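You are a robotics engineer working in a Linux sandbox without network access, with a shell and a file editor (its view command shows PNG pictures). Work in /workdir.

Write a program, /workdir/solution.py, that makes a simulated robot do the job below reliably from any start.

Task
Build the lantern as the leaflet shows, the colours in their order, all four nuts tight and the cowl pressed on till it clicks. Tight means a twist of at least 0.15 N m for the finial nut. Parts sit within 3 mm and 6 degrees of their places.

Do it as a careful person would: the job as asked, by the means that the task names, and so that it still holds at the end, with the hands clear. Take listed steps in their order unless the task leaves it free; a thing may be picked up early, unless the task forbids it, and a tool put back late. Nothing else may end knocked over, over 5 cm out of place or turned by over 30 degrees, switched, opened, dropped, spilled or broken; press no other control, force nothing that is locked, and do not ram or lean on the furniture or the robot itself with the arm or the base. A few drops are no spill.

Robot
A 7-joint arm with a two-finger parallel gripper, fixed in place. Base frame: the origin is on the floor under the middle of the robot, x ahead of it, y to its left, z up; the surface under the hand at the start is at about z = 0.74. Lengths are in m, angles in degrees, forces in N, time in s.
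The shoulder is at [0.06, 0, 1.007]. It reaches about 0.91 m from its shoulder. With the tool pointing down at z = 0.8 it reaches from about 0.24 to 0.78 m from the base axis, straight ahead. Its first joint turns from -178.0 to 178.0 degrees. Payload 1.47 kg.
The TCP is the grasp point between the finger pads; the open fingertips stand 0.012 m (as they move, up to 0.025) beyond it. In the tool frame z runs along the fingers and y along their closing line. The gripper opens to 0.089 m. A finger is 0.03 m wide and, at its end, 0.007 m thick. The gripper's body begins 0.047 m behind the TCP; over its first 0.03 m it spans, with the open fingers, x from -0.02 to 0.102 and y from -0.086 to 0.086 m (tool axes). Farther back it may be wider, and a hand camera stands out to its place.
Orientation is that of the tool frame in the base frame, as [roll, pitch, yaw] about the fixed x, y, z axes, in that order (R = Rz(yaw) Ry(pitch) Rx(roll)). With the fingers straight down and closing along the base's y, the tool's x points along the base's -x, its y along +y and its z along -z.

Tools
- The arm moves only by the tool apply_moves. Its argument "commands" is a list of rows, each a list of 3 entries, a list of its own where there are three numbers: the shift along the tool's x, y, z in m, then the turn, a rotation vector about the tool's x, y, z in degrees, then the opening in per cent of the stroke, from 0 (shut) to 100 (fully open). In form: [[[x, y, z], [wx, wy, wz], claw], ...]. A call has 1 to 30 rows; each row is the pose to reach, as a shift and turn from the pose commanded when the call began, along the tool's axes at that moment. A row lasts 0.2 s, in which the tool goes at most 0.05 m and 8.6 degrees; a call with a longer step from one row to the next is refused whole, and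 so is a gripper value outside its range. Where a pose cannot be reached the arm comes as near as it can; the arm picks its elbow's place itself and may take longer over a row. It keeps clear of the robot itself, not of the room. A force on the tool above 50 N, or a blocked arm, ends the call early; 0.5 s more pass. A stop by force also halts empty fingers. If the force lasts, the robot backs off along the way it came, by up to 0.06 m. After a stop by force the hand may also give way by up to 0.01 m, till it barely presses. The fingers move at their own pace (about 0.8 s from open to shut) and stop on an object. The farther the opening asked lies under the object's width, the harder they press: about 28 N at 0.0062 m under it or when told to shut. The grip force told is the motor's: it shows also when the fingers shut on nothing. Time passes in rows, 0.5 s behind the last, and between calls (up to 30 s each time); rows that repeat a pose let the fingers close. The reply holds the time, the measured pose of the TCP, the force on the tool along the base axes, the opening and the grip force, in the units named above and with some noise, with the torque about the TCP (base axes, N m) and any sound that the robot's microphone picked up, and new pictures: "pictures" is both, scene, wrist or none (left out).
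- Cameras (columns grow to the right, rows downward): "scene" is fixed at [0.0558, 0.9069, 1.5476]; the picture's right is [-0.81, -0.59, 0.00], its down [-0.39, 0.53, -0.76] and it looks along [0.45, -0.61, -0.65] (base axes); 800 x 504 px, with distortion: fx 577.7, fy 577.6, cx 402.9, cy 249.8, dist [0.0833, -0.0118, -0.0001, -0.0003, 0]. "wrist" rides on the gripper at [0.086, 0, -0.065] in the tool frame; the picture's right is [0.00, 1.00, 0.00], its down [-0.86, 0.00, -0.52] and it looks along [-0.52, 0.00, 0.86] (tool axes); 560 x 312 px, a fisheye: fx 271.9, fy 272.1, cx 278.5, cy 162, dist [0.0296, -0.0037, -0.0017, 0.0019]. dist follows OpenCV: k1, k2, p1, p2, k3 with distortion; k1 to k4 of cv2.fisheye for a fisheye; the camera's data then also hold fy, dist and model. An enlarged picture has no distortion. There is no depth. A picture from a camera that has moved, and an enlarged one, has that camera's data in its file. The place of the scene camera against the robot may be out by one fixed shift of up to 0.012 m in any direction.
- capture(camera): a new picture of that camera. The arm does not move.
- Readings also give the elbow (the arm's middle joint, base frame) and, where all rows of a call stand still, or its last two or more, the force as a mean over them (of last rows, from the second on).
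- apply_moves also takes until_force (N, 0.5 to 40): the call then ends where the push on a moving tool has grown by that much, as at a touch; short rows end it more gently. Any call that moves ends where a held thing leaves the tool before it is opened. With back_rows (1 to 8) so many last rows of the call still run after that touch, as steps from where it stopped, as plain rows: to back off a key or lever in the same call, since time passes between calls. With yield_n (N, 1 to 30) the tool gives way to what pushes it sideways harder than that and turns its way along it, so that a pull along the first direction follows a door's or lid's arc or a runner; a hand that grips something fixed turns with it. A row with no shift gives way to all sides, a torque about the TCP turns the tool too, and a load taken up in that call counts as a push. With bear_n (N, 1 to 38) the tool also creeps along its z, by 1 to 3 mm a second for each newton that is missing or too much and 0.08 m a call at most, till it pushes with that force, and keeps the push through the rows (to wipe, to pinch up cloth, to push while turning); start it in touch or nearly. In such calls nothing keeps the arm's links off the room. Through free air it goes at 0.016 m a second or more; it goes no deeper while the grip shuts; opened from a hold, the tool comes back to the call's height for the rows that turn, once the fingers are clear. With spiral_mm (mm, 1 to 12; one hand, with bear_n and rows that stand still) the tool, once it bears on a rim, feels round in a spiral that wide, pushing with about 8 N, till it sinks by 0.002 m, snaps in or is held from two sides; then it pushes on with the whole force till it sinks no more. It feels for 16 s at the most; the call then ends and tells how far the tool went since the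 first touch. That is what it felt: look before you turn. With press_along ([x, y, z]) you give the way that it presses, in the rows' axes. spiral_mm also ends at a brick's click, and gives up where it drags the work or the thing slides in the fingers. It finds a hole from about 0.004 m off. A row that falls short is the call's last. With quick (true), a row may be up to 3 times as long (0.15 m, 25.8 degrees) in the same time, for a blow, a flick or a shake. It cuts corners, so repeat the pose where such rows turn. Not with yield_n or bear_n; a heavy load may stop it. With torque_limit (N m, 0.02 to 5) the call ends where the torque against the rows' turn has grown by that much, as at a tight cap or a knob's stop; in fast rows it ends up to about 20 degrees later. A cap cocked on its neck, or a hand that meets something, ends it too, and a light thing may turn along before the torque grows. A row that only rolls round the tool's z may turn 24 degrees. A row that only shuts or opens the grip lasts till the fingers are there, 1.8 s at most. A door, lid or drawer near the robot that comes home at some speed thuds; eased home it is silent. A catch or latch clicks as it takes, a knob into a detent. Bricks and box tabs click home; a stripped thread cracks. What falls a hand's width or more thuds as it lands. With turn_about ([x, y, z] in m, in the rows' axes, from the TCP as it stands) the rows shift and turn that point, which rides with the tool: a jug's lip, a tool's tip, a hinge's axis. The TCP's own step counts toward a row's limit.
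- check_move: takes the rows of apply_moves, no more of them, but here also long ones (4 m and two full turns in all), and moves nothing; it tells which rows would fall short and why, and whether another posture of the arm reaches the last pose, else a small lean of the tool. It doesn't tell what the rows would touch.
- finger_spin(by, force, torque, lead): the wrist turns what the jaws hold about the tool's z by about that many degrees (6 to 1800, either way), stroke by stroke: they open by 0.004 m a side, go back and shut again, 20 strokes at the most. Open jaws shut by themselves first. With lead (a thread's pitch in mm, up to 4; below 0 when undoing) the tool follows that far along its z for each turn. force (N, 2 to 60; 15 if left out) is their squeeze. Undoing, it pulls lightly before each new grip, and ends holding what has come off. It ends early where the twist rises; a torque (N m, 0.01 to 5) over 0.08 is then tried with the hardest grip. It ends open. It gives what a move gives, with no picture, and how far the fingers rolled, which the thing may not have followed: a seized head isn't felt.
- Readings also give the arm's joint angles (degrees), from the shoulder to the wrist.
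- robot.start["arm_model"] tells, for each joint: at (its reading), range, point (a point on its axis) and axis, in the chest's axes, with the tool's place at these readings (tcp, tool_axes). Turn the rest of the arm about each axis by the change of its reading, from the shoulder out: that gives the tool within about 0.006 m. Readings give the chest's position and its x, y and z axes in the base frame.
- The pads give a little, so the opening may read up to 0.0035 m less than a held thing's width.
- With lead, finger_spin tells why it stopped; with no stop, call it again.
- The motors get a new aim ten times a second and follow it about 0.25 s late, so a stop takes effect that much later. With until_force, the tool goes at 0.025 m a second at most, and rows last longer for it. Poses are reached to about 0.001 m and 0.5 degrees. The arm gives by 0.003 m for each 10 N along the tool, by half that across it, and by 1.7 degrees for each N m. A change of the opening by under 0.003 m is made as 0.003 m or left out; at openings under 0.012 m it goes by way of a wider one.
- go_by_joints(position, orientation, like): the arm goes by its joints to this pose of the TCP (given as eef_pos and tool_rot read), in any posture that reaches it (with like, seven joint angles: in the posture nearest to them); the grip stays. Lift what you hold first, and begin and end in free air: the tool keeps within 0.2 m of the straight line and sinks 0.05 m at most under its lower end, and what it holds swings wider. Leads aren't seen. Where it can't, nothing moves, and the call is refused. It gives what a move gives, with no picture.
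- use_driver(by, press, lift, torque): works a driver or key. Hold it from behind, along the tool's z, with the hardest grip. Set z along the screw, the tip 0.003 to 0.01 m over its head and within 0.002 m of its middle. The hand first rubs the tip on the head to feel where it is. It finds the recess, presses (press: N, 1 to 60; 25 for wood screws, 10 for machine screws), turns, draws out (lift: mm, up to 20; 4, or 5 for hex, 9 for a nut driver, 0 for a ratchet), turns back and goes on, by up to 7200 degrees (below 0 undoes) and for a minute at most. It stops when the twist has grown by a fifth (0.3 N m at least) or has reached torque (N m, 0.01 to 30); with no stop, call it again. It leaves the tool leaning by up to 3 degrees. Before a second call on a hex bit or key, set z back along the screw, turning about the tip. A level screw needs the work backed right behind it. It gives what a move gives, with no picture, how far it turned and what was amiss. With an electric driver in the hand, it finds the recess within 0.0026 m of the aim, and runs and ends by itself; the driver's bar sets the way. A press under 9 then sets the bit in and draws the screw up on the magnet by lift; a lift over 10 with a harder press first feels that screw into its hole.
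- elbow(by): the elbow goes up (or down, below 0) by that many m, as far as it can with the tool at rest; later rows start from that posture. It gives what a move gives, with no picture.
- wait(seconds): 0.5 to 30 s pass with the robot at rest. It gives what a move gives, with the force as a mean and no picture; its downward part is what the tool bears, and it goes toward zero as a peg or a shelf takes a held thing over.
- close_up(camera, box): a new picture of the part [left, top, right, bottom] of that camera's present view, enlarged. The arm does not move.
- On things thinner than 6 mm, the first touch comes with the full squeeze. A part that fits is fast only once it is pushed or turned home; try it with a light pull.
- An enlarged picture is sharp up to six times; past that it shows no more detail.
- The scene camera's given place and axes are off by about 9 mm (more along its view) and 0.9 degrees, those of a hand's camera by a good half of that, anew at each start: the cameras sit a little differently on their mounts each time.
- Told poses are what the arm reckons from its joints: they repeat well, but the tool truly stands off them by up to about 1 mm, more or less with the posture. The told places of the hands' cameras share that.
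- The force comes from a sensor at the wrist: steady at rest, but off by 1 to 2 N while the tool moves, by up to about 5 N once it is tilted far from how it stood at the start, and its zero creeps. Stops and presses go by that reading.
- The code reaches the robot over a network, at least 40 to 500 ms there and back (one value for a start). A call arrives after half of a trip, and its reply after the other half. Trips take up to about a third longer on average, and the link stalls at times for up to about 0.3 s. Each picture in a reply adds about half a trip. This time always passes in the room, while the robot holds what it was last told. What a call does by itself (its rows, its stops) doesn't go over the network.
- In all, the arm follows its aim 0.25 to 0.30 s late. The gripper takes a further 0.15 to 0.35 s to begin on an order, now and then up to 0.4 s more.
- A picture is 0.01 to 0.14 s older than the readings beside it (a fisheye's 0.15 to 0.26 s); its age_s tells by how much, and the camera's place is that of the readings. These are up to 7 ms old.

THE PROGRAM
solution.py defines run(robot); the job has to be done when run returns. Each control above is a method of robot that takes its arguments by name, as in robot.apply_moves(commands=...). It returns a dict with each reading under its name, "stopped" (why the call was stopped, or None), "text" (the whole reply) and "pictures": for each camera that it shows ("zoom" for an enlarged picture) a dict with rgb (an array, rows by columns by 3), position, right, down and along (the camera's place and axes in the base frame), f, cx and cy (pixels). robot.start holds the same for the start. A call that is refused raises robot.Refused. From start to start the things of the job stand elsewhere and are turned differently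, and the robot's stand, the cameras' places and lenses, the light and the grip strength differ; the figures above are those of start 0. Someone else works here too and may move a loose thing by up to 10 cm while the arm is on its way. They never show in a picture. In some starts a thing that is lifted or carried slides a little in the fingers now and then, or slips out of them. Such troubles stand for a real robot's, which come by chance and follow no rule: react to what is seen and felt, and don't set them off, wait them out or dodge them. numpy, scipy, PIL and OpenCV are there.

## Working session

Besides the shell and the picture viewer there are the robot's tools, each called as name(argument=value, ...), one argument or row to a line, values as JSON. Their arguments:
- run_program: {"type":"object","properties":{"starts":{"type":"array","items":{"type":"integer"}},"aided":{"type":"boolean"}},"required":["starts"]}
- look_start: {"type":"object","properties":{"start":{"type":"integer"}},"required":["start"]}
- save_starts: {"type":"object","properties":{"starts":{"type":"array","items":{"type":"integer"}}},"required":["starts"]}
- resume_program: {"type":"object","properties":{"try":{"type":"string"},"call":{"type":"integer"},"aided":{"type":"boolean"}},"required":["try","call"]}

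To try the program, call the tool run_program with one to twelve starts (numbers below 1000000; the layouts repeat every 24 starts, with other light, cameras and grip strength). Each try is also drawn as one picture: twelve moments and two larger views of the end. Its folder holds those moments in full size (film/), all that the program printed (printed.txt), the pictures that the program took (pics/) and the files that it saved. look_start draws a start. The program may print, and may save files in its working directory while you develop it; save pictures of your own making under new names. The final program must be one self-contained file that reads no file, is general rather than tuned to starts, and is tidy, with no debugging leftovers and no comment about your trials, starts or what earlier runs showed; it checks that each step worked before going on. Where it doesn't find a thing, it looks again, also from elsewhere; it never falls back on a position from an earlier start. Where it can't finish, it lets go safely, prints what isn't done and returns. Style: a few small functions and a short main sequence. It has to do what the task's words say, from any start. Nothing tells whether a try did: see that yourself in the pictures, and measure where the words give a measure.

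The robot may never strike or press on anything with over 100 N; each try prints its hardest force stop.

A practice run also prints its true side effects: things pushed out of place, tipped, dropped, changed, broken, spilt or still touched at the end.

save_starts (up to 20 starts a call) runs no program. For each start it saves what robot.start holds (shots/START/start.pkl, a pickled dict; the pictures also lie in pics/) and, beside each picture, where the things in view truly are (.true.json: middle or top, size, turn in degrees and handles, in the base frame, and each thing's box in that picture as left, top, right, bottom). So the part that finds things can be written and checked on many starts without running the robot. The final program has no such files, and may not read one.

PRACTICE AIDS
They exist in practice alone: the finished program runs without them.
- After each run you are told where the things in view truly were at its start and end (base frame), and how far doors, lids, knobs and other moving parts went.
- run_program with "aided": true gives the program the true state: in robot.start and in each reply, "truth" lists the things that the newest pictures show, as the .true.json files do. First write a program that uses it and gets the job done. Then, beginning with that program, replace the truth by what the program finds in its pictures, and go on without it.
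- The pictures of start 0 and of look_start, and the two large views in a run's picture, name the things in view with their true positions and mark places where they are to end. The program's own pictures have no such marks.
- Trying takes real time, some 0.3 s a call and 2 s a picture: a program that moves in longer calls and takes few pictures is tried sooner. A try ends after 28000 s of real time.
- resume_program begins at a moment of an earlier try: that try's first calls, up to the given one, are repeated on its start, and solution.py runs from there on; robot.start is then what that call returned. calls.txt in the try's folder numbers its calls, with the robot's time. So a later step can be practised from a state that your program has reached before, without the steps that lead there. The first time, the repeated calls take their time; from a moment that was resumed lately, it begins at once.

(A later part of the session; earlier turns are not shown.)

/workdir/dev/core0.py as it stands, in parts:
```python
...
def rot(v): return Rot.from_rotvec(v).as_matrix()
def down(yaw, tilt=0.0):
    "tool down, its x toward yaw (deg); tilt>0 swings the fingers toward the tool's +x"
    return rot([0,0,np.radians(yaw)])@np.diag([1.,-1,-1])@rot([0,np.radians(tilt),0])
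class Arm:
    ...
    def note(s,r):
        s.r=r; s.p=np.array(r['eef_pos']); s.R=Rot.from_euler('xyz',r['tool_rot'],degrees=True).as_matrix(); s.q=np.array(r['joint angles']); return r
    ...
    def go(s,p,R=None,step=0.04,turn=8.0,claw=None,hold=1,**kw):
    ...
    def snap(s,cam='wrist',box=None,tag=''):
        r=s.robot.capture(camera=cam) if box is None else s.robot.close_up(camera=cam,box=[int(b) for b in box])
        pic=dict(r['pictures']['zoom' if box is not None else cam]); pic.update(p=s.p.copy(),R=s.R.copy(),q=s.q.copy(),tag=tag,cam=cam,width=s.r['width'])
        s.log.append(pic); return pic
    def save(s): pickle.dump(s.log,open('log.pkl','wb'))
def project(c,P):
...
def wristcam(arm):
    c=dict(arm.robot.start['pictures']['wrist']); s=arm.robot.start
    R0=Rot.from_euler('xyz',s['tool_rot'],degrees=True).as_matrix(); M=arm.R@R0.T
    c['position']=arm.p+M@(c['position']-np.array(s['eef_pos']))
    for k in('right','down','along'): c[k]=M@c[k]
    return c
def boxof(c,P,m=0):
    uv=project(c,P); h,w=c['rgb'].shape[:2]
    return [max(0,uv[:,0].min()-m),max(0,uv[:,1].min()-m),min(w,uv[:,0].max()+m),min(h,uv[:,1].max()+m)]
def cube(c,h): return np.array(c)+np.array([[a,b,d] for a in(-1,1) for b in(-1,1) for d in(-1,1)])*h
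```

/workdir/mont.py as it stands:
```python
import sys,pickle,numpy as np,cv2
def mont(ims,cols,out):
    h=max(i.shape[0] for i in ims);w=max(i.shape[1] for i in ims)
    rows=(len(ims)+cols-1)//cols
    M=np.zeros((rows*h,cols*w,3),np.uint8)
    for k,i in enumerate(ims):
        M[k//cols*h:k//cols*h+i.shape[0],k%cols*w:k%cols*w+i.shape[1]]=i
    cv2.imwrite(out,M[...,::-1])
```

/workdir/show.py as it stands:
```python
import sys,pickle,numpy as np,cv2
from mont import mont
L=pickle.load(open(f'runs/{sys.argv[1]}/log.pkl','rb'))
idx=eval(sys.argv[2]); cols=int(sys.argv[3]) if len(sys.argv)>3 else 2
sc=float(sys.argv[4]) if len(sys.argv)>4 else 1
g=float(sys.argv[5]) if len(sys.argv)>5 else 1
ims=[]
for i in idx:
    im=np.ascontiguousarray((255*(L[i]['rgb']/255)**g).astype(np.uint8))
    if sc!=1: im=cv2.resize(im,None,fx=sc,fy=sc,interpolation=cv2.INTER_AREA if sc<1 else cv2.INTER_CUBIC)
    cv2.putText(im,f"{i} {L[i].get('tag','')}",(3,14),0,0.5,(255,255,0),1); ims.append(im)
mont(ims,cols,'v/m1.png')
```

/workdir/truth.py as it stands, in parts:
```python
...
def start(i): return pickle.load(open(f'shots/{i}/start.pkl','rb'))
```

View /workdir/v/m1.png

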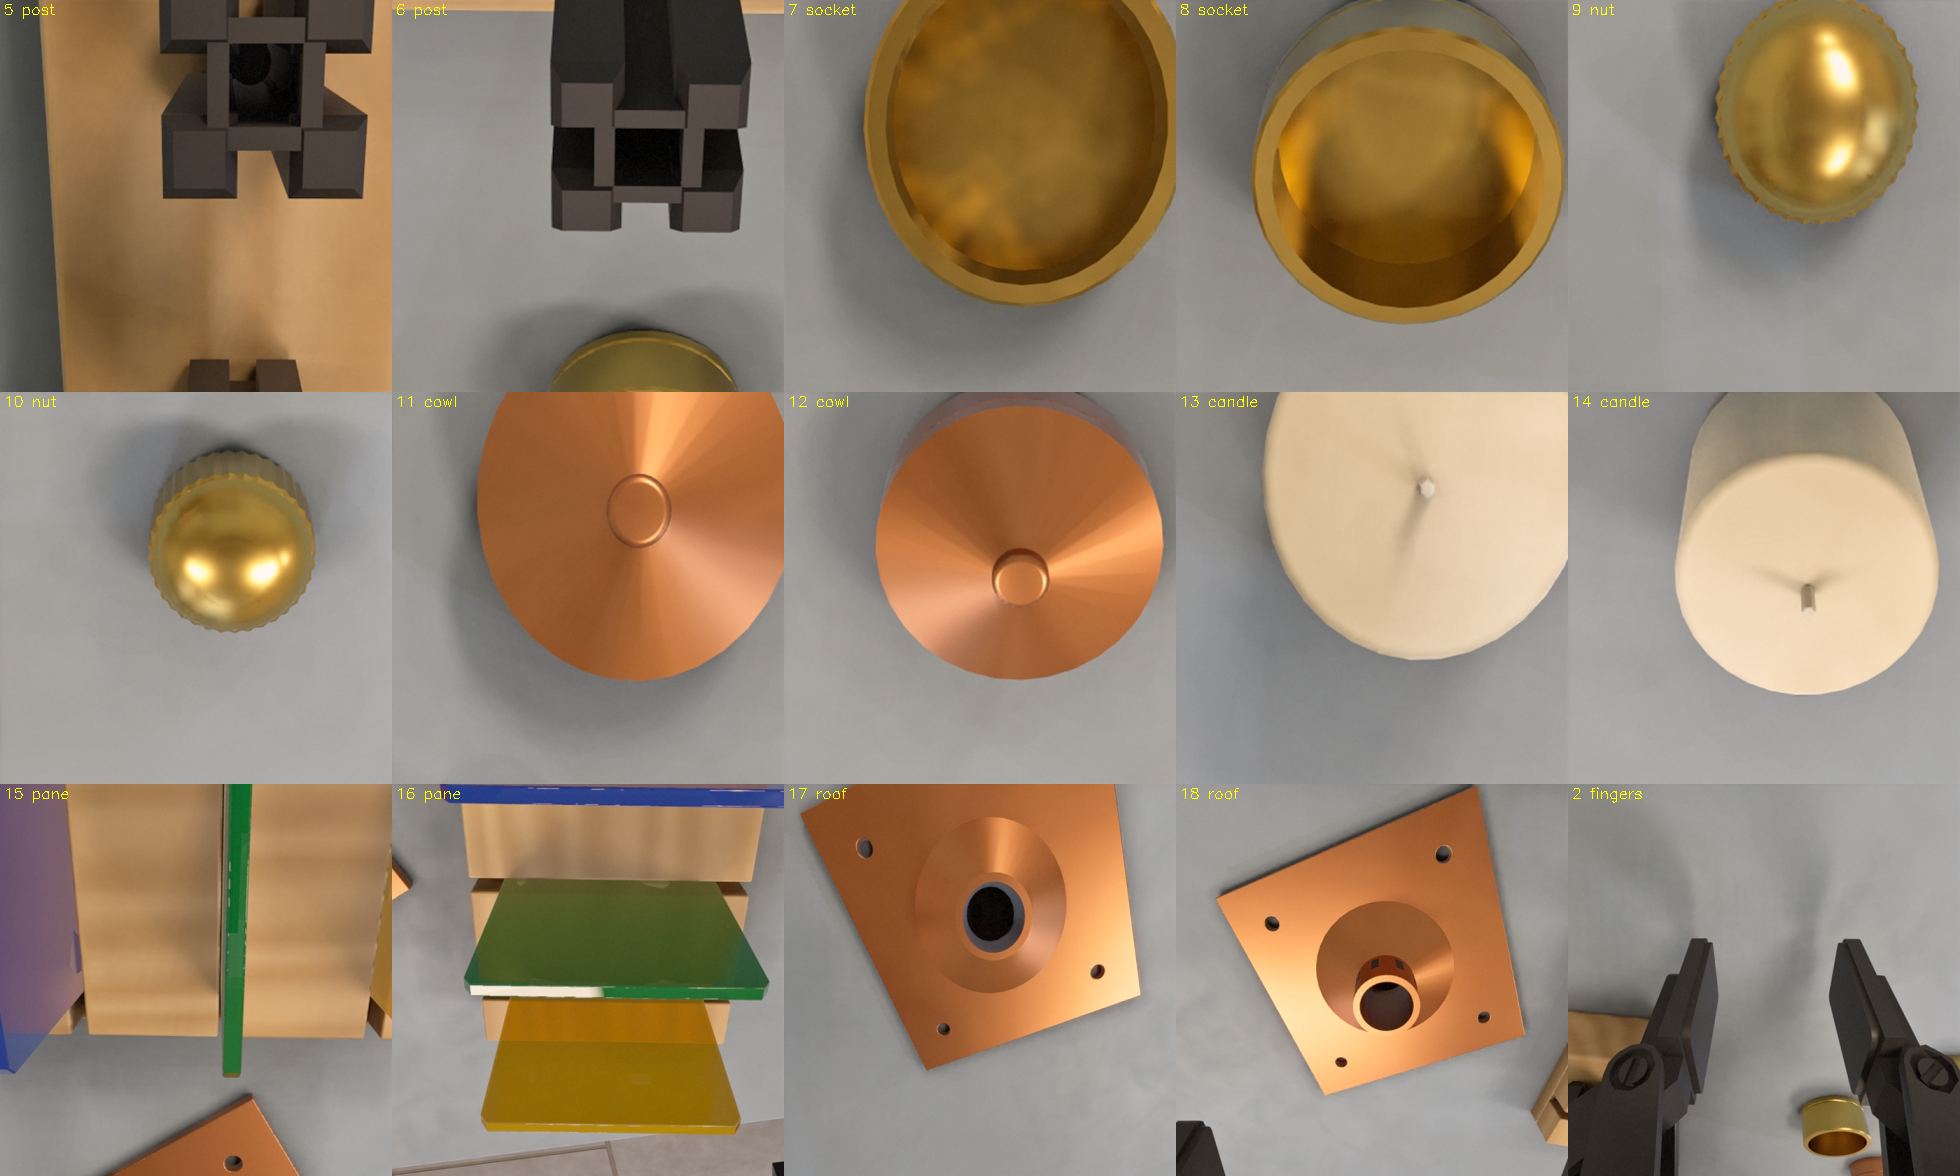

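```bash
cd /workdir; cat > dev/e3.py <<'E'
def run(robot):
    a=Arm(robot); sc=robot.start['pictures']['scene']
    R=down(270); p=np.array([0.47,-0.3,0.95]); a.go(p,R)
    rng=np.random.default_rng(0); out=[]; c=np.zeros(3)
    for i in range(150):
        t=rng.uniform(-.0025,.0025,3) if i<100 else c+np.array([0.0002,0,0])*(i<125)+np.array([0,0,0.0002])*(i>=125)
        a.note(robot.apply_moves(commands=[[(t-c).tolist(),[0,0,0],100]]*3)); c=t
        out.append([*c,*a.p,*a.r['tool_rot'],*a.q])
    np.save('lat.npy',np.array(out))
    B=np.array([0.4895,0.1083,0.755])
    for yaw in (270,360,450):
        R=down(yaw); p=B+R[:,0]*0.02; p[2]=0.93
        a.go([*p[:2],0.96],R); a.go(p,R,hold=3)
        c=a.snap(tag='base')
        a.snap(box=boxof(c,cube([B[0],B[1],0.81],[.06,.06,.07])),tag='base')
        for s in ([1,1],[1,-1],[-1,-1],[-1,1]):
            a.snap(box=boxof(c,cube([B[0]+s[0]*.048,B[1]+s[1]*.048,0.87],[.015,.015,.015])),tag='tip')
        a.snap(box=boxof(c,cube([B[0]+.055,B[1]+.055,0.75],[.025,.025,.01])),tag='corner')
    a.go([0.3,-0.3,1.1],down(270))
    a.snap('scene',box=boxof(sc,cube([B[0],B[1],0.75],[.06,.06,.01])),tag='base')
    a.save()
E
cat dev/core0.py dev/e3.py > solution.py
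```

```text
(no output)
```

run_program(
  starts=[6],
)

```text
start 6: the program ran to its end; ended at 234 s after 180 calls; force stops 0; side effects: none; picture: runs/006_start6/film.png
truly, at the start (base frame, m): candle socket middle [0.425, -0.143, 0.75], turned 89.0 degrees; votive candle middle [0.338, 0.088, 0.767], turned 63.0 degrees; corner post middle [0.588, -0.039, 0.818], turned -98.0 degrees; blue pane middle [0.49, 0.289, 0.802], turned -101.0 degrees; corner post middle [0.579, -0.099, 0.818], turned -98.0 degrees; yellow pane middle [0.392, 0.309, 0.802], turned -101.0 degrees; corner post middle [0.571, -0.158, 0.818], turned -98.0 degrees; red pane middle [0.539, 0.279, 0.802], turned -101.0 degrees; corner post middle [0.562, -0.217, 0.818], turned -98.0 degrees; green pane middle [0.441, 0.299, 0.802], turned -101.0 degrees; lantern roof middle [0.488, 0.477, 0.766], turned -69.0 degrees; finial nut middle [0.382, 0.186, 0.749], turned 70.0 degrees; finial nut middle [0.389, 0.018, 0.749], turned -5.0 degrees; finial nut middle [0.727, 0.115, 0.749], turned 124.0 degrees; finial nut middle [0.362, -0.201, 0.749], turned -17.0 degrees; chimney cowl middle [0.375, -0.041, 0.753], turned 36.0 degrees
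truly, at the end (base frame, m): candle socket middle [0.425, -0.143, 0.75], turned 89.0 degrees; votive candle middle [0.338, 0.088, 0.767], turned 63.0 degrees; corner post middle [0.588, -0.039, 0.818], turned -98.0 degrees; blue pane middle [0.49, 0.289, 0.802], turned -101.0 degrees; corner post middle [0.579, -0.099, 0.818], turned -98.0 degrees; yellow pane middle [0.392, 0.309, 0.802], turned -101.0 degrees; corner post middle [0.571, -0.158, 0.818], turned -98.0 degrees; red pane middle [0.539, 0.279, 0.802], turned -101.0 degrees; corner post middle [0.562, -0.217, 0.818], turned -98.0 degrees; green pane middle [0.441, 0.299, 0.802], turned -101.0 degrees; lantern roof middle [0.488, 0.477, 0.766], turned -69.0 degrees; finial nut middle [0.382, 0.186, 0.749], turned 70.0 degrees; finial nut middle [0.389, 0.018, 0.749], turned -5.0 degrees; finial nut middle [0.727, 0.115, 0.749], turned 124.0 degrees; finial nut middle [0.362, -0.201, 0.749], turned -17.0 degrees; chimney cowl middle [0.375, -0.041, 0.753], turned 36.0 degrees
```

```bash
cd /workdir; python3 show.py 006_start6 "[1,2,3,4,6,8,13,21]" 3 1 0.7; python3 -c "
import numpy as np
np.set_printoptions(precision=1,suppress=True,linewidth=200)
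D=np.load('runs/006_start6/lat.npy')
c=D[:,:3]@np.array([[0,-1,0],[-1,0,0],[0,0,-1]])*1e3; m=(D[:,3:6]-[.47,-.3,.95])*1e3
e=m-c; print(e[:100].mean(0),e[:100].std(0),e[:100].min(0),e[:100].max(0))
print(np.c_[c,m][100:150:2])
best=[]
g=np.arange(-1.6,1.6,0.04)
K=np.array(np.meshgrid(g,g,g[g>=0])).reshape(3,-1).T; K=K[np.linalg.norm(K,axis=1)>0.4]
S=np.abs(np.exp(2j*np.pi*K@m[:100].T).mean(1))
np.set_printoptions(precision=2)
for i in np.argsort(-S)[:14]: print(K[i],np.linalg.norm(K[i]),S[i])
"
```

```text
[ 0.4 -0.1 -0. ] [0.3 0.3 0.3] [-0.5 -0.8 -0.6] [1.2 0.8 0.5]
[[-0.9 -2.4 -1.6 -0.4 -2.  -1.1]
 [-0.9 -2.8 -1.6 -0.4 -2.  -1.1]
 [-0.9 -3.2 -1.6 -0.4 -3.4 -1.4]
 [-0.9 -3.6 -1.6 -0.4 -3.4 -1.4]
 [-0.9 -4.  -1.6 -0.4 -3.4 -1.4]
 [-0.9 -4.4 -1.6 -0.9 -4.2 -1.5]
 [-0.9 -4.8 -1.6 -0.2 -4.8 -1.9]
 [-0.9 -5.2 -1.6 -0.2 -4.8 -1.9]
 [-0.9 -5.6 -1.6 -0.7 -5.5 -1.7]
 [-0.9 -6.  -1.6 -0.1 -5.9 -2. ]
 [-0.9 -6.4 -1.6 -0.1 -5.9 -2. ]
 [-0.9 -6.8 -1.6 -0.8 -6.8 -1.7]
 [-0.9 -7.2 -1.6 -0.8 -6.8 -1.7]
 [-0.9 -7.2 -2.  -0.8 -6.8 -1.7]
 [-0.9 -7.2 -2.4 -0.5 -6.9 -3. ]
 [-0.9 -7.2 -2.8 -0.5 -6.9 -2.9]
 [-0.9 -7.2 -3.2 -0.5 -6.9 -2.9]
 [-0.9 -7.2 -3.6 -0.5 -6.7 -3.7]
 [-0.9 -7.2 -4.  -0.5 -6.7 -3.7]
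 [-0.9 -7.2 -4.4 -0.6 -7.1 -4.6]
 [-0.9 -7.2 -4.8 -0.6 -7.1 -4.6]
 [-0.9 -7.2 -5.2 -0.6 -7.  -5.8]
 [-0.9 -7.2 -5.6 -0.6 -7.  -5.7]
 [-0.9 -7.2 -6.  -0.6 -7.  -6.5]
 [-0.9 -7.2 -6.4 -0.6 -7.  -6.5]]
[-0.52 -0.8   0.04] 0.9549869109050648 0.29514706903826476
[-1.04 -0.92  0.12] 1.3937001112147471 0.291197310386551
[-0.48 -0.8   0.04] 0.9338094023942992 0.29061663480692373
[-0.48 -0.76  0.04] 0.8997777503361585 0.28763465081280004
[-0.44  0.04  0.04] 0.44362146025637594 0.28682476476517643
[-1.08 -0.92  0.12] 1.4237977384446143 0.286655922220809
[-0.6   1.32  0.48] 1.527350647362945 0.28609816995934867
[-0.52 -0.76  0.  ] 0.920869154657706 0.2845299145670201
[0.52 0.76 0.  ] 0.9208691546577097 0.28452991456701937
[-1.08 -0.96  0.12] 1.4499655168313481 0.28444715259308345
[-0.4   0.04  0.04] 0.4039801975344824 0.28406704851181325
[-0.52 -0.76  0.04] 0.921737489744232 0.28388828983290737
[-0.56  1.32  0.48] 1.5120846537148664 0.2829273546031578
[-1.08  0.    0.96] 1.4449913494550768 0.28205243615764325
```

View /workdir/v/m1.png

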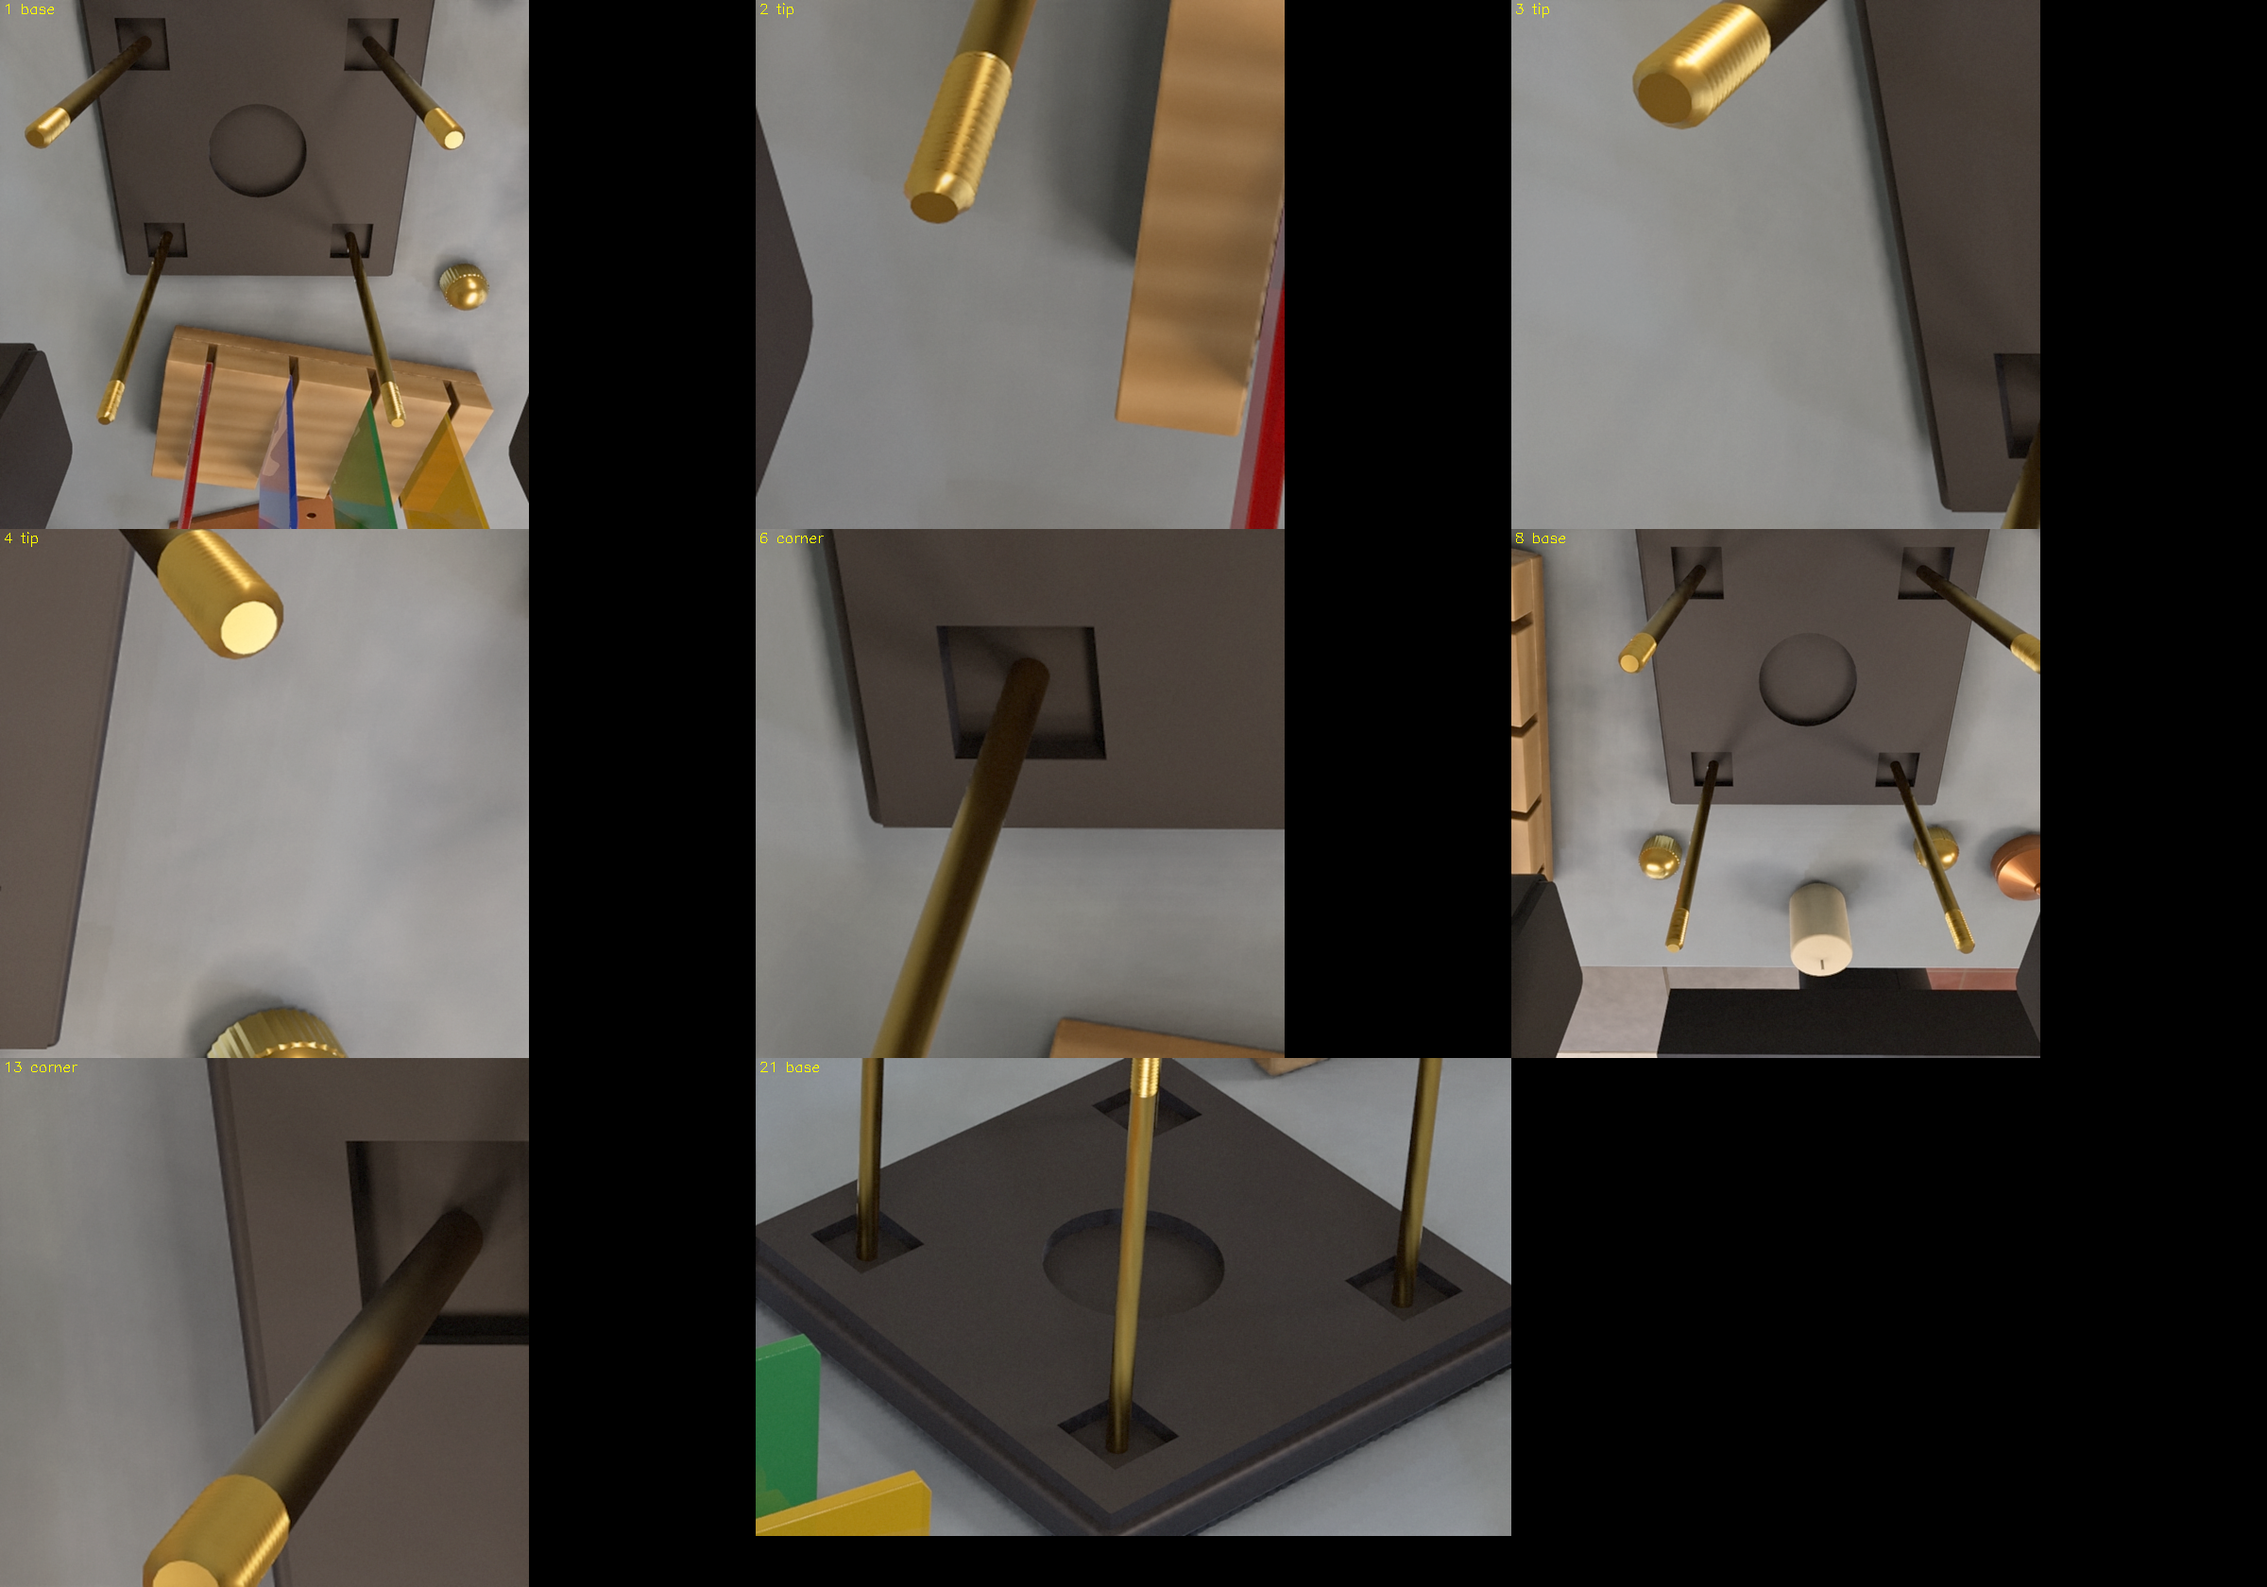

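```bash
cd /workdir; cat > dev/vis0.py <<'E'
import numpy as np, cv2, pickle
from scipy.spatial.transform import Rotation as Rot
from scipy.optimize import least_squares
import sys; sys.path.insert(0,'/workdir/dev')
from core0 import project, ray, onplane, rot, down
def corrected(c,k):
    c=dict(c); A=np.array([c['right'],c['down'],c['along']])
    c['position']=c['position']+A.T@k[:3]; c['right'],c['down'],c['along']=rot(k[3:6])@A
    return c
def ring(r,z,n=32,c=(0,0)):
    t=np.arange(n)*2*np.pi/n; return np.c_[c[0]+r*np.cos(t),c[1]+r*np.sin(t),np.full(n,z)]
def square(a,z,c=(0,0),b=None):
    b=a if b is None else b
    return np.array([[c[0]+a,c[1]+b,z],[c[0]-a,c[1]+b,z],[c[0]-a,c[1]-b,z],[c[0]+a,c[1]-b,z]])
def samples(c,parts,gap=6):
    out=[]
    for n,(kind,V) in enumerate(parts):
        uv=project(c,V)
        idx=cv2.convexHull(uv.astype(np.float32),returnPoints=False)[:,0] if kind[:4]=='hull' else np.arange(len(V))
        for i,j in zip(idx,np.roll(idx,-1)):
            if kind=='hull_open' and max(V[i,2],V[j,2])<V[:,2].min()+1e-6: continue
            L=np.linalg.norm(uv[j]-uv[i]); m=max(1,int(L/gap))
            if L<1e-6: continue
            for t in (np.arange(m)+.5)/m: out.append((n,i,j,t))
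    return out
def pts(parts,S):
    off=np.cumsum([0]+[len(V) for _,V in parts]); V=np.vstack([V for _,V in parts]); S=np.array(S)
    n,i,j=S[:,:3].astype(int).T; t=S[:,3:]
    return V[off[n]+i]*(1-t)+V[off[n]+j]*t, V[off[n]+j]-V[off[n]+i]
def search(c,P,T,reach):
    if 'img' not in c: raise
    uv=project(c,P); d=project(c,P+T*1e-3)-uv; d/=np.linalg.norm(d,axis=1,keepdims=True); nrm=d[:,::-1]*[1,-1]
    s=np.arange(-reach-1,reach+1.01,0.5)
    G=0
    for o in (-2,0,2):
        q=(uv[:,None]+nrm[:,None]*s[None,:,None]+d[:,None]*o).astype(np.float32)
        G=G+cv2.remap(c['img'],q[...,0],q[...,1],cv2.INTER_LINEAR,borderMode=cv2.BORDER_REPLICATE)/3
    g=np.linalg.norm(G[:,2:]-G[:,:-2],axis=2); s=s[1:-1]
    k=np.argmax((g*np.exp(-.5*(s/reach)**2))[:,1:-1],1)+1; r=np.arange(len(k))
    a,b,e=g[r,k-1],g[r,k],g[r,k+1]; sub=np.clip(.5*(a-e)/np.minimum(a-2*b+e,-1e-9),-1,1)
    h,w=c['img'].shape[:2]
    ok=(b>=a)&(b>=e)&(b>0.012)&(uv.min(1)>reach)&(uv[:,0]<w-reach)&(uv[:,1]<h-reach)
    return uv+nrm*(s[k]+.5*sub)[:,None],nrm,ok
def prep(c):
    c['img']=cv2.GaussianBlur(np.sqrt(c['rgb'].astype(np.float32)/255),(0,0),0.8); return c
def fit(views,model,x,scale,reaches,prior=None,verbose=False):
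    "model(x,view)->(camera, parts)"
    x=np.array(x,float); x0=x.copy(); scale=np.array(scale,float)
    for reach in reaches:
        obs=[]
        for v in views:
            c,parts=model(x,v); S=samples(c,parts); P,T=pts(parts,S); q,n,ok=search(c,P,T,reach)
            if ok.any(): obs.append((v,np.array(S)[ok],q[ok],n[ok]))
        def res(z,split=False):
            R=[]
            for v,S,q,n in obs:
                c,parts=model(x+z*scale,v); R.append(((project(c,pts(parts,S)[0])-q)*n).sum(1))
            return R if split else np.concatenate(R+[(x+z*scale-x0)/scale*0.05])
        r=least_squares(res,np.zeros(len(x)),loss='cauchy',f_scale=max(.5,reach/5),max_nfev=8)
        rr=res(r.x,True); x=x+r.x*scale
        if verbose: print(reach,[round(float(np.median(np.abs(a))),2) for a in rr])
    return x
def draw(c,parts,g=0.7,z=1):
    im=np.ascontiguousarray((255*(c['rgb']/255)**g).astype(np.uint8)); im=cv2.resize(im,None,fx=z,fy=z,interpolation=cv2.INTER_CUBIC)
    for u in project(c,pts(parts,samples(c,parts))[0]):
        if np.abs(u).max()<5000: cv2.circle(im,tuple(np.round((u+.5)*z*16-8).astype(int)),12,(0,255,255),-1,cv2.LINE_AA,4)
    return im
def load(run): return [prep(c) for c in pickle.load(open(f'/workdir/runs/{run}/log.pkl','rb'))]
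def posed(parts,x,y,z,yaw):
    R=rot([0,0,yaw]); return [(k,V@R.T+[x,y,z]) for k,V in parts]
E
cat > dev/m1.py <<'E'
from vis0 import *
import sys; sys.path.insert(0,'/workdir')
from mont import mont
np.set_printoptions(precision=4,suppress=True,linewidth=200)
A=load('004_start6'); B=load('006_start6')
k=2400/2296
# hand-picked: tips and recess middle
obs=[(B[1],(-1,-1),1,(459*k,141*k)),(B[1],(1,-1),1,(42*k,137*k)),(B[1],(1,1),1,(107*k,425*k)),(B[1],(-1,1),1,(402*k,427*k)),(B[1],(0,0),0,(261*k,151*k)),
(B[8],(1,1),1,(120*k,134*k)),(B[8],(-1,1),1,(164*k,422*k)),(B[8],(-1,-1),1,(460*k,424*k)),(B[8],(0,0),0,(300*k,151*k)),
(A[1],(-1,-1),1,((655-560)/.7,129/.7)),(A[1],(-1,1),1,((846-560)/.7,197/.7)),(A[1],(1,1),1,((767-560)/.7,326/.7)),(A[1],(1,-1),1,((613-560)/.7,285/.7)),(A[1],(0,0),0,((724-560)/.7,160/.7))]
def res(x):
    R=rot([0,0,x[8]]); r=[]
    for c,s,top,uv in obs:
        P=R@[s[0]*x[9],s[1]*x[9],0]+[x[6],x[7],x[10] if top else 0.756]
        r+=list(project(corrected(c,x[:6]),P)[0]-uv)
    return r
r=least_squares(res,[0]*6+[.49,.108,0,.048,.875]); print(r.x,np.abs(r.fun).max())
def model(x,v):
    s,zt,a1,z1,a2,z2,rr,sq,rd,rt,ch=x[9:20]
    parts=[('hull',np.vstack([square(a1,z1),square(a2,z2)])),('loop',ring(rr,z1))]
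    for c in [(s,s),(-s,s),(-s,-s),(s,-s)]:
        parts+=[('loop',square(sq,z1,c)),('hull_open',np.vstack([ring(rd,zt-.014,16,c),ring(rd,zt-ch,16,c),ring(rt,zt,16,c)])),('loop',ring(rt,zt,12,c))]
    return corrected(v,x[:6]),posed(parts,x[6],x[7],0,x[8])
x=np.r_[r.x,.07,.756,.073,.75,.0205,.011,.003,.0018,.0015]
V=[A[i] for i in (1,2,5,6,9,10,13,14,17,18,21,22)]+[B[i] for i in range(21) if i%7]
scale=np.full(len(x),1e-3); scale[[3,4,5,8]]=3e-3; scale[12]=1e-7
x=fit(V,model,x,scale,[8,5,3,2,2],verbose=True); print(x*1e3); np.save('x1.npy',x)
mont([draw(*model(x,v)) for v in (A[2],A[10],B[1],B[2],B[3],B[6])],3,'/workdir/v/m1.png')
E
cd dev; time python3 m1.py
```

```text
[-0.0054  0.006   0.0148 -0.001  -0.0018  0.0117  0.4989  0.0996  0.0046  0.0468  0.8734] 1.4389330980286275
8 [0.43, 0.54, 0.43, 0.48, 0.46, 0.31, 0.63, 0.36, 0.51, 0.66, 0.47, 0.66, 0.34, 1.08, 7.74, 0.53, 0.8, 6.95, 0.26, 0.62, 0.42, 4.91, 0.8, 0.52, 0.45, 5.67, 2.23, 1.33, 0.84, 1.02]
5 [0.43, 0.54, 0.39, 0.31, 0.44, 0.33, 0.34, 0.41, 0.5, 0.56, 0.26, 0.45, 0.3, 1.16, 0.69, 0.34, 0.24, 0.15, 0.24, 1.0, 1.02, 0.95, 0.69, 0.81, 0.2, 0.51, 1.84, 0.82, 0.22, 0.49]
3 [0.4, 0.48, 0.37, 0.3, 0.39, 0.33, 0.29, 0.42, 0.48, 0.45, 0.23, 0.29, 0.27, 1.15, 0.46, 0.45, 0.27, 0.15, 0.25, 1.02, 1.17, 1.03, 0.61, 0.5, 0.15, 0.31, 2.0, 0.78, 0.26, 0.3]
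2 [0.37, 0.41, 0.35, 0.27, 0.27, 0.3, 0.21, 0.4, 0.44, 0.41, 0.18, 0.25, 0.2, 0.57, 0.37, 0.31, 0.44, 0.17, 0.21, 1.06, 0.46, 0.61, 0.49, 0.37, 0.12, 0.29, 0.31, 0.54, 0.16, 0.22]
2 [0.37, 0.42, 0.34, 0.33, 0.24, 0.25, 0.21, 0.4, 0.46, 0.43, 0.18, 0.26, 0.19, 0.64, 0.42, 0.24, 0.57, 0.16, 0.2, 1.01, 0.43, 0.53, 0.51, 0.36, 0.12, 0.31, 0.97, 0.56, 0.18, 0.2]
[ -4.2458   2.8591  15.2127   3.6138   3.4887   4.9504 499.3075  98.8423   0.8283  47.691  870.836   69.5675 756.      74.1607 746.8976  23.013   10.3508   3.0176   2.0394   2.0065]
real	0m12.462s
user	0m15.233s
sys	0m0.387s
```

View /workdir/v/m1.png

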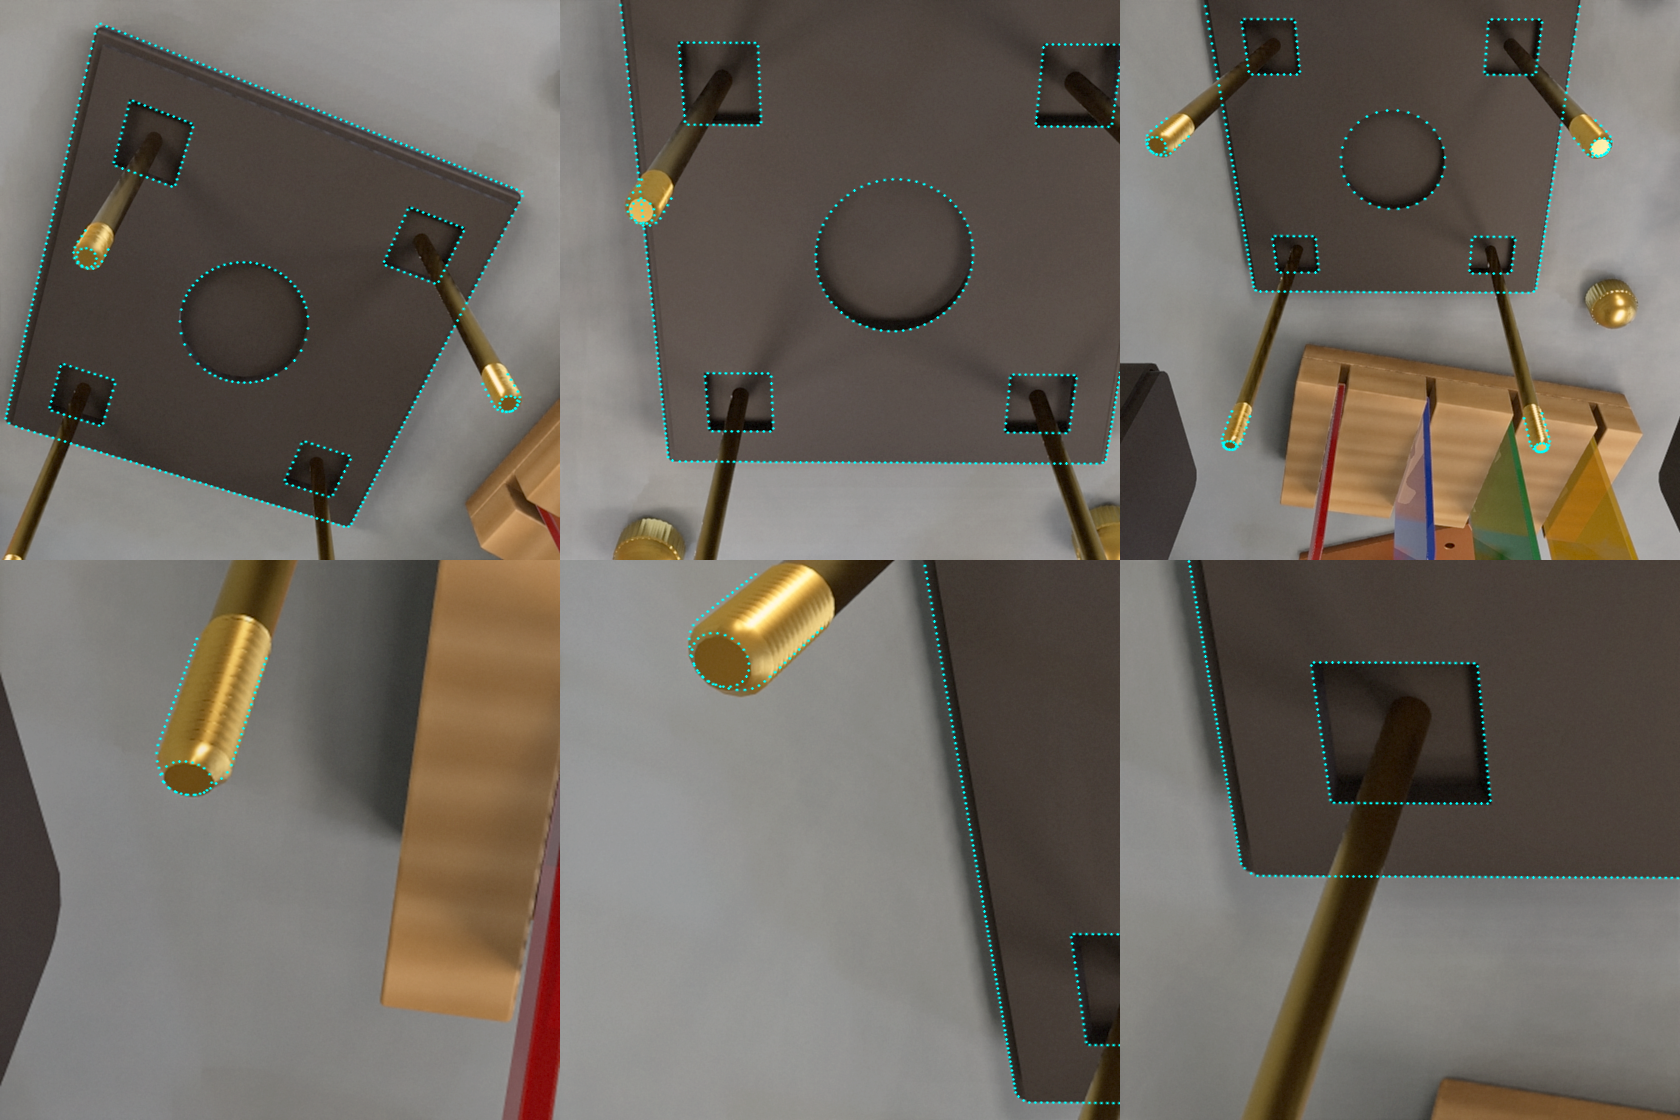

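```bash
cd /workdir; cat > dev/e4.py <<'E'
def run(robot):
    a=Arm(robot); sc=robot.start['pictures']['scene']
    B=np.array([0.4993,0.0988,0.755])
    def view(p,R,tag,c=None,h=None):
        a.go(p,R,hold=3); 
        a.snap(box=boxof(wristcam(a),cube([B[0],B[1],0.81] if c is None else c,[.07,.07,.07] if h is None else h)),tag=tag)
    a.go([.45,0,1.05],down(225))
    for yaw in (225,315,405,495):
        view([B[0],B[1],0.96],down(yaw),'spin')
    for d in ([.1,0,0],[0,.08,0],[-.1,0,0],[0,-.08,0],[0,0,.1]):
        view(np.array([B[0],B[1],0.98])+d,down(450),'shift')
    for yaw in (450,360,270):
        for tilt in (25,-25):
            R=down(yaw,tilt); view(np.array([B[0],B[1],0.82])-R[:,2]*0.15,R,'tilt')
    a.go([.45,0,1.0],down(270))
    for name,c,h,yaw in [('post',[0.571,-0.158,0.87],[.022,.022,.02],262),('socket',[0.425,-0.143,0.75],[.035,.035,.012],270),('nut',[0.362,-0.201,0.749],[.022,.022,.011],270),('cowl',[0.375,-0.041,0.753],[.033,.033,.015],270),('candle',[0.338,0.088,0.767],[.03,.03,.03],270),('pane',[0.441,0.299,0.81],[.03,.06,.05],259),('roof',[0.488,0.477,0.766],[.085,.085,.02],270)]:
        for y,back,tilt in ((yaw,-0.04,0),(yaw+90,0.0,0),(yaw+180,0.03,25)):
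            R=down(y,-tilt); p=np.array(c)+down(y)[:,0]*back*(3 if tilt else 1); p[2]=max(c[2]+h[2]+0.06,0.92 if tilt else 0.9)
            a.go([*a.p[:2],0.96]); a.go([*p[:2],0.96],down(y)); view(p,R,name,c,h)
        a.go([*a.p[:2],0.98],down(yaw+90))
    a.save()
E
cat dev/core0.py dev/e4.py > solution.py
```

```text
(no output)
```

run_program(
  starts=[6],
)

```text
start 6: the program ran to its end; ended at 215 s after 123 calls; force stops 0; side effects: none; picture: runs/007_start6/film.png
truly, at the start (base frame, m): candle socket middle [0.425, -0.143, 0.75], turned 89.0 degrees; votive candle middle [0.338, 0.088, 0.767], turned 63.0 degrees; corner post middle [0.588, -0.039, 0.818], turned -98.0 degrees; blue pane middle [0.49, 0.289, 0.802], turned -101.0 degrees; corner post middle [0.579, -0.099, 0.818], turned -98.0 degrees; yellow pane middle [0.392, 0.309, 0.802], turned -101.0 degrees; corner post middle [0.571, -0.158, 0.818], turned -98.0 degrees; red pane middle [0.539, 0.279, 0.802], turned -101.0 degrees; corner post middle [0.562, -0.217, 0.818], turned -98.0 degrees; green pane middle [0.441, 0.299, 0.802], turned -101.0 degrees; lantern roof middle [0.488, 0.477, 0.766], turned -69.0 degrees; finial nut middle [0.382, 0.186, 0.749], turned 70.0 degrees; finial nut middle [0.389, 0.018, 0.749], turned -5.0 degrees; finial nut middle [0.727, 0.115, 0.749], turned 124.0 degrees; finial nut middle [0.362, -0.201, 0.749], turned -17.0 degrees; chimney cowl middle [0.375, -0.041, 0.753], turned 36.0 degrees
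truly, at the end (base frame, m): candle socket middle [0.425, -0.143, 0.75], turned 89.0 degrees; votive candle middle [0.338, 0.088, 0.767], turned 63.0 degrees; corner post middle [0.588, -0.039, 0.818], turned -98.0 degrees; blue pane middle [0.49, 0.289, 0.802], turned -101.0 degrees; corner post middle [0.579, -0.099, 0.818], turned -98.0 degrees; yellow pane middle [0.392, 0.309, 0.802], turned -101.0 degrees; corner post middle [0.571, -0.158, 0.818], turned -98.0 degrees; red pane middle [0.539, 0.279, 0.802], turned -101.0 degrees; corner post middle [0.562, -0.217, 0.818], turned -98.0 degrees; green pane middle [0.441, 0.299, 0.802], turned -101.0 degrees; lantern roof middle [0.488, 0.477, 0.766], turned -69.0 degrees; finial nut middle [0.382, 0.186, 0.749], turned 70.0 degrees; finial nut middle [0.389, 0.018, 0.749], turned -5.0 degrees; finial nut middle [0.727, 0.115, 0.749], turned 124.0 degrees; finial nut middle [0.362, -0.201, 0.749], turned -17.0 degrees; chimney cowl middle [0.375, -0.041, 0.753], turned 36.0 degrees
```

```bash
cd /workdir; cat > dev/m2.py <<'E'
from vis0 import *
import sys; sys.path.insert(0,'/workdir')
from mont import mont
np.set_printoptions(precision=2,suppress=True,linewidth=200)
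C=load('007_start6')
def model(x,v):
    s,zt,a1,z1,a2,z2,rr,sq,rd,rt,ch=x[9:20]
    parts=[('hull',np.vstack([square(a1,z1),square(a2,z2)])),('loop',ring(rr,z1))]
    for c in [(s,s),(-s,s),(-s,-s),(s,-s)]:
        parts+=[('loop',square(sq,z1,c)),('hull_open',np.vstack([ring(rd,zt-.014,16,c),ring(rd,zt-ch,16,c),ring(rt,zt,16,c)])),('loop',ring(rt,zt,12,c))]
    c=corrected(v,x[:6]); c['f']=c['f']*(1+x[20])
    return c,posed(parts,x[6],x[7],0,x[8])
x=np.r_[np.load('x1.npy'),0]
scale=np.full(len(x),1e-3); scale[[3,4,5,8]]=3e-3
for fs in (1e-8,1e-2):
    scale[20]=fs
    x=fit(C[:15],model,x,scale,[10,8,5,3,2,2],verbose=False); print(x*1e3)
    if fs<1e-4: np.save('x2.npy',x)
    for v in C[:15]:
        s=np.full(len(x),1e-9); s[6:8]=1e-3
        y=fit([v],model,x,s,[3,2]); print(v['tag'],(y-x)[6:8]*1e3,end=' ')
    print()
E
cd dev; time python3 m2.py; cd ..; python3 show.py 007_start6 "range(15,36)" 6 0.55 0.7
```

```text
[ -4.53   5.53  10.35   1.55   3.1    1.45 499.31  98.76  -2.62  48.01 875.19  70.56 759.32  74.8  747.96  23.14  10.38   2.98   2.04   1.76  -0.  ]
spin [-0.25  0.12] spin [-0.04  0.11] spin [-0.01 -0.11] spin [-0.09 -0.02] shift [-0.04 -0.1 ] shift [0.21 0.01] shift [-0.09 -0.09] shift [0.16 0.22] shift [ 0.01 -0.14] tilt [-0.42  0.13] tilt [ 0.18 -0.05] tilt [-0.1   0.26] tilt [ 0.41 -0.15] tilt [ 0.1  -0.04] tilt [-0.09 -0.01] 
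[ -4.54   5.46  10.8    1.85   3.     1.57 499.31  98.76  -2.52  48.01 875.16  70.6  759.35  74.81 748.07  23.15  10.39   3.01   2.02   1.9   -2.04]
spin [-0.25  0.09] spin [-0.03  0.1 ] spin [-0.02 -0.13] spin [-0.08 -0.01] shift [-0.04 -0.12] shift [0.22 0.01] shift [-0.11 -0.08] shift [0.16 0.21] shift [ 0.02 -0.09] tilt [-0.42  0.13] tilt [ 0.15 -0.06] tilt [-0.1   0.26] tilt [ 0.4  -0.16] tilt [ 0.11 -0.04] tilt [-0.09 -0.  ] 
real	0m17.543s
user	0m23.694s
sys	0m0.270s
```

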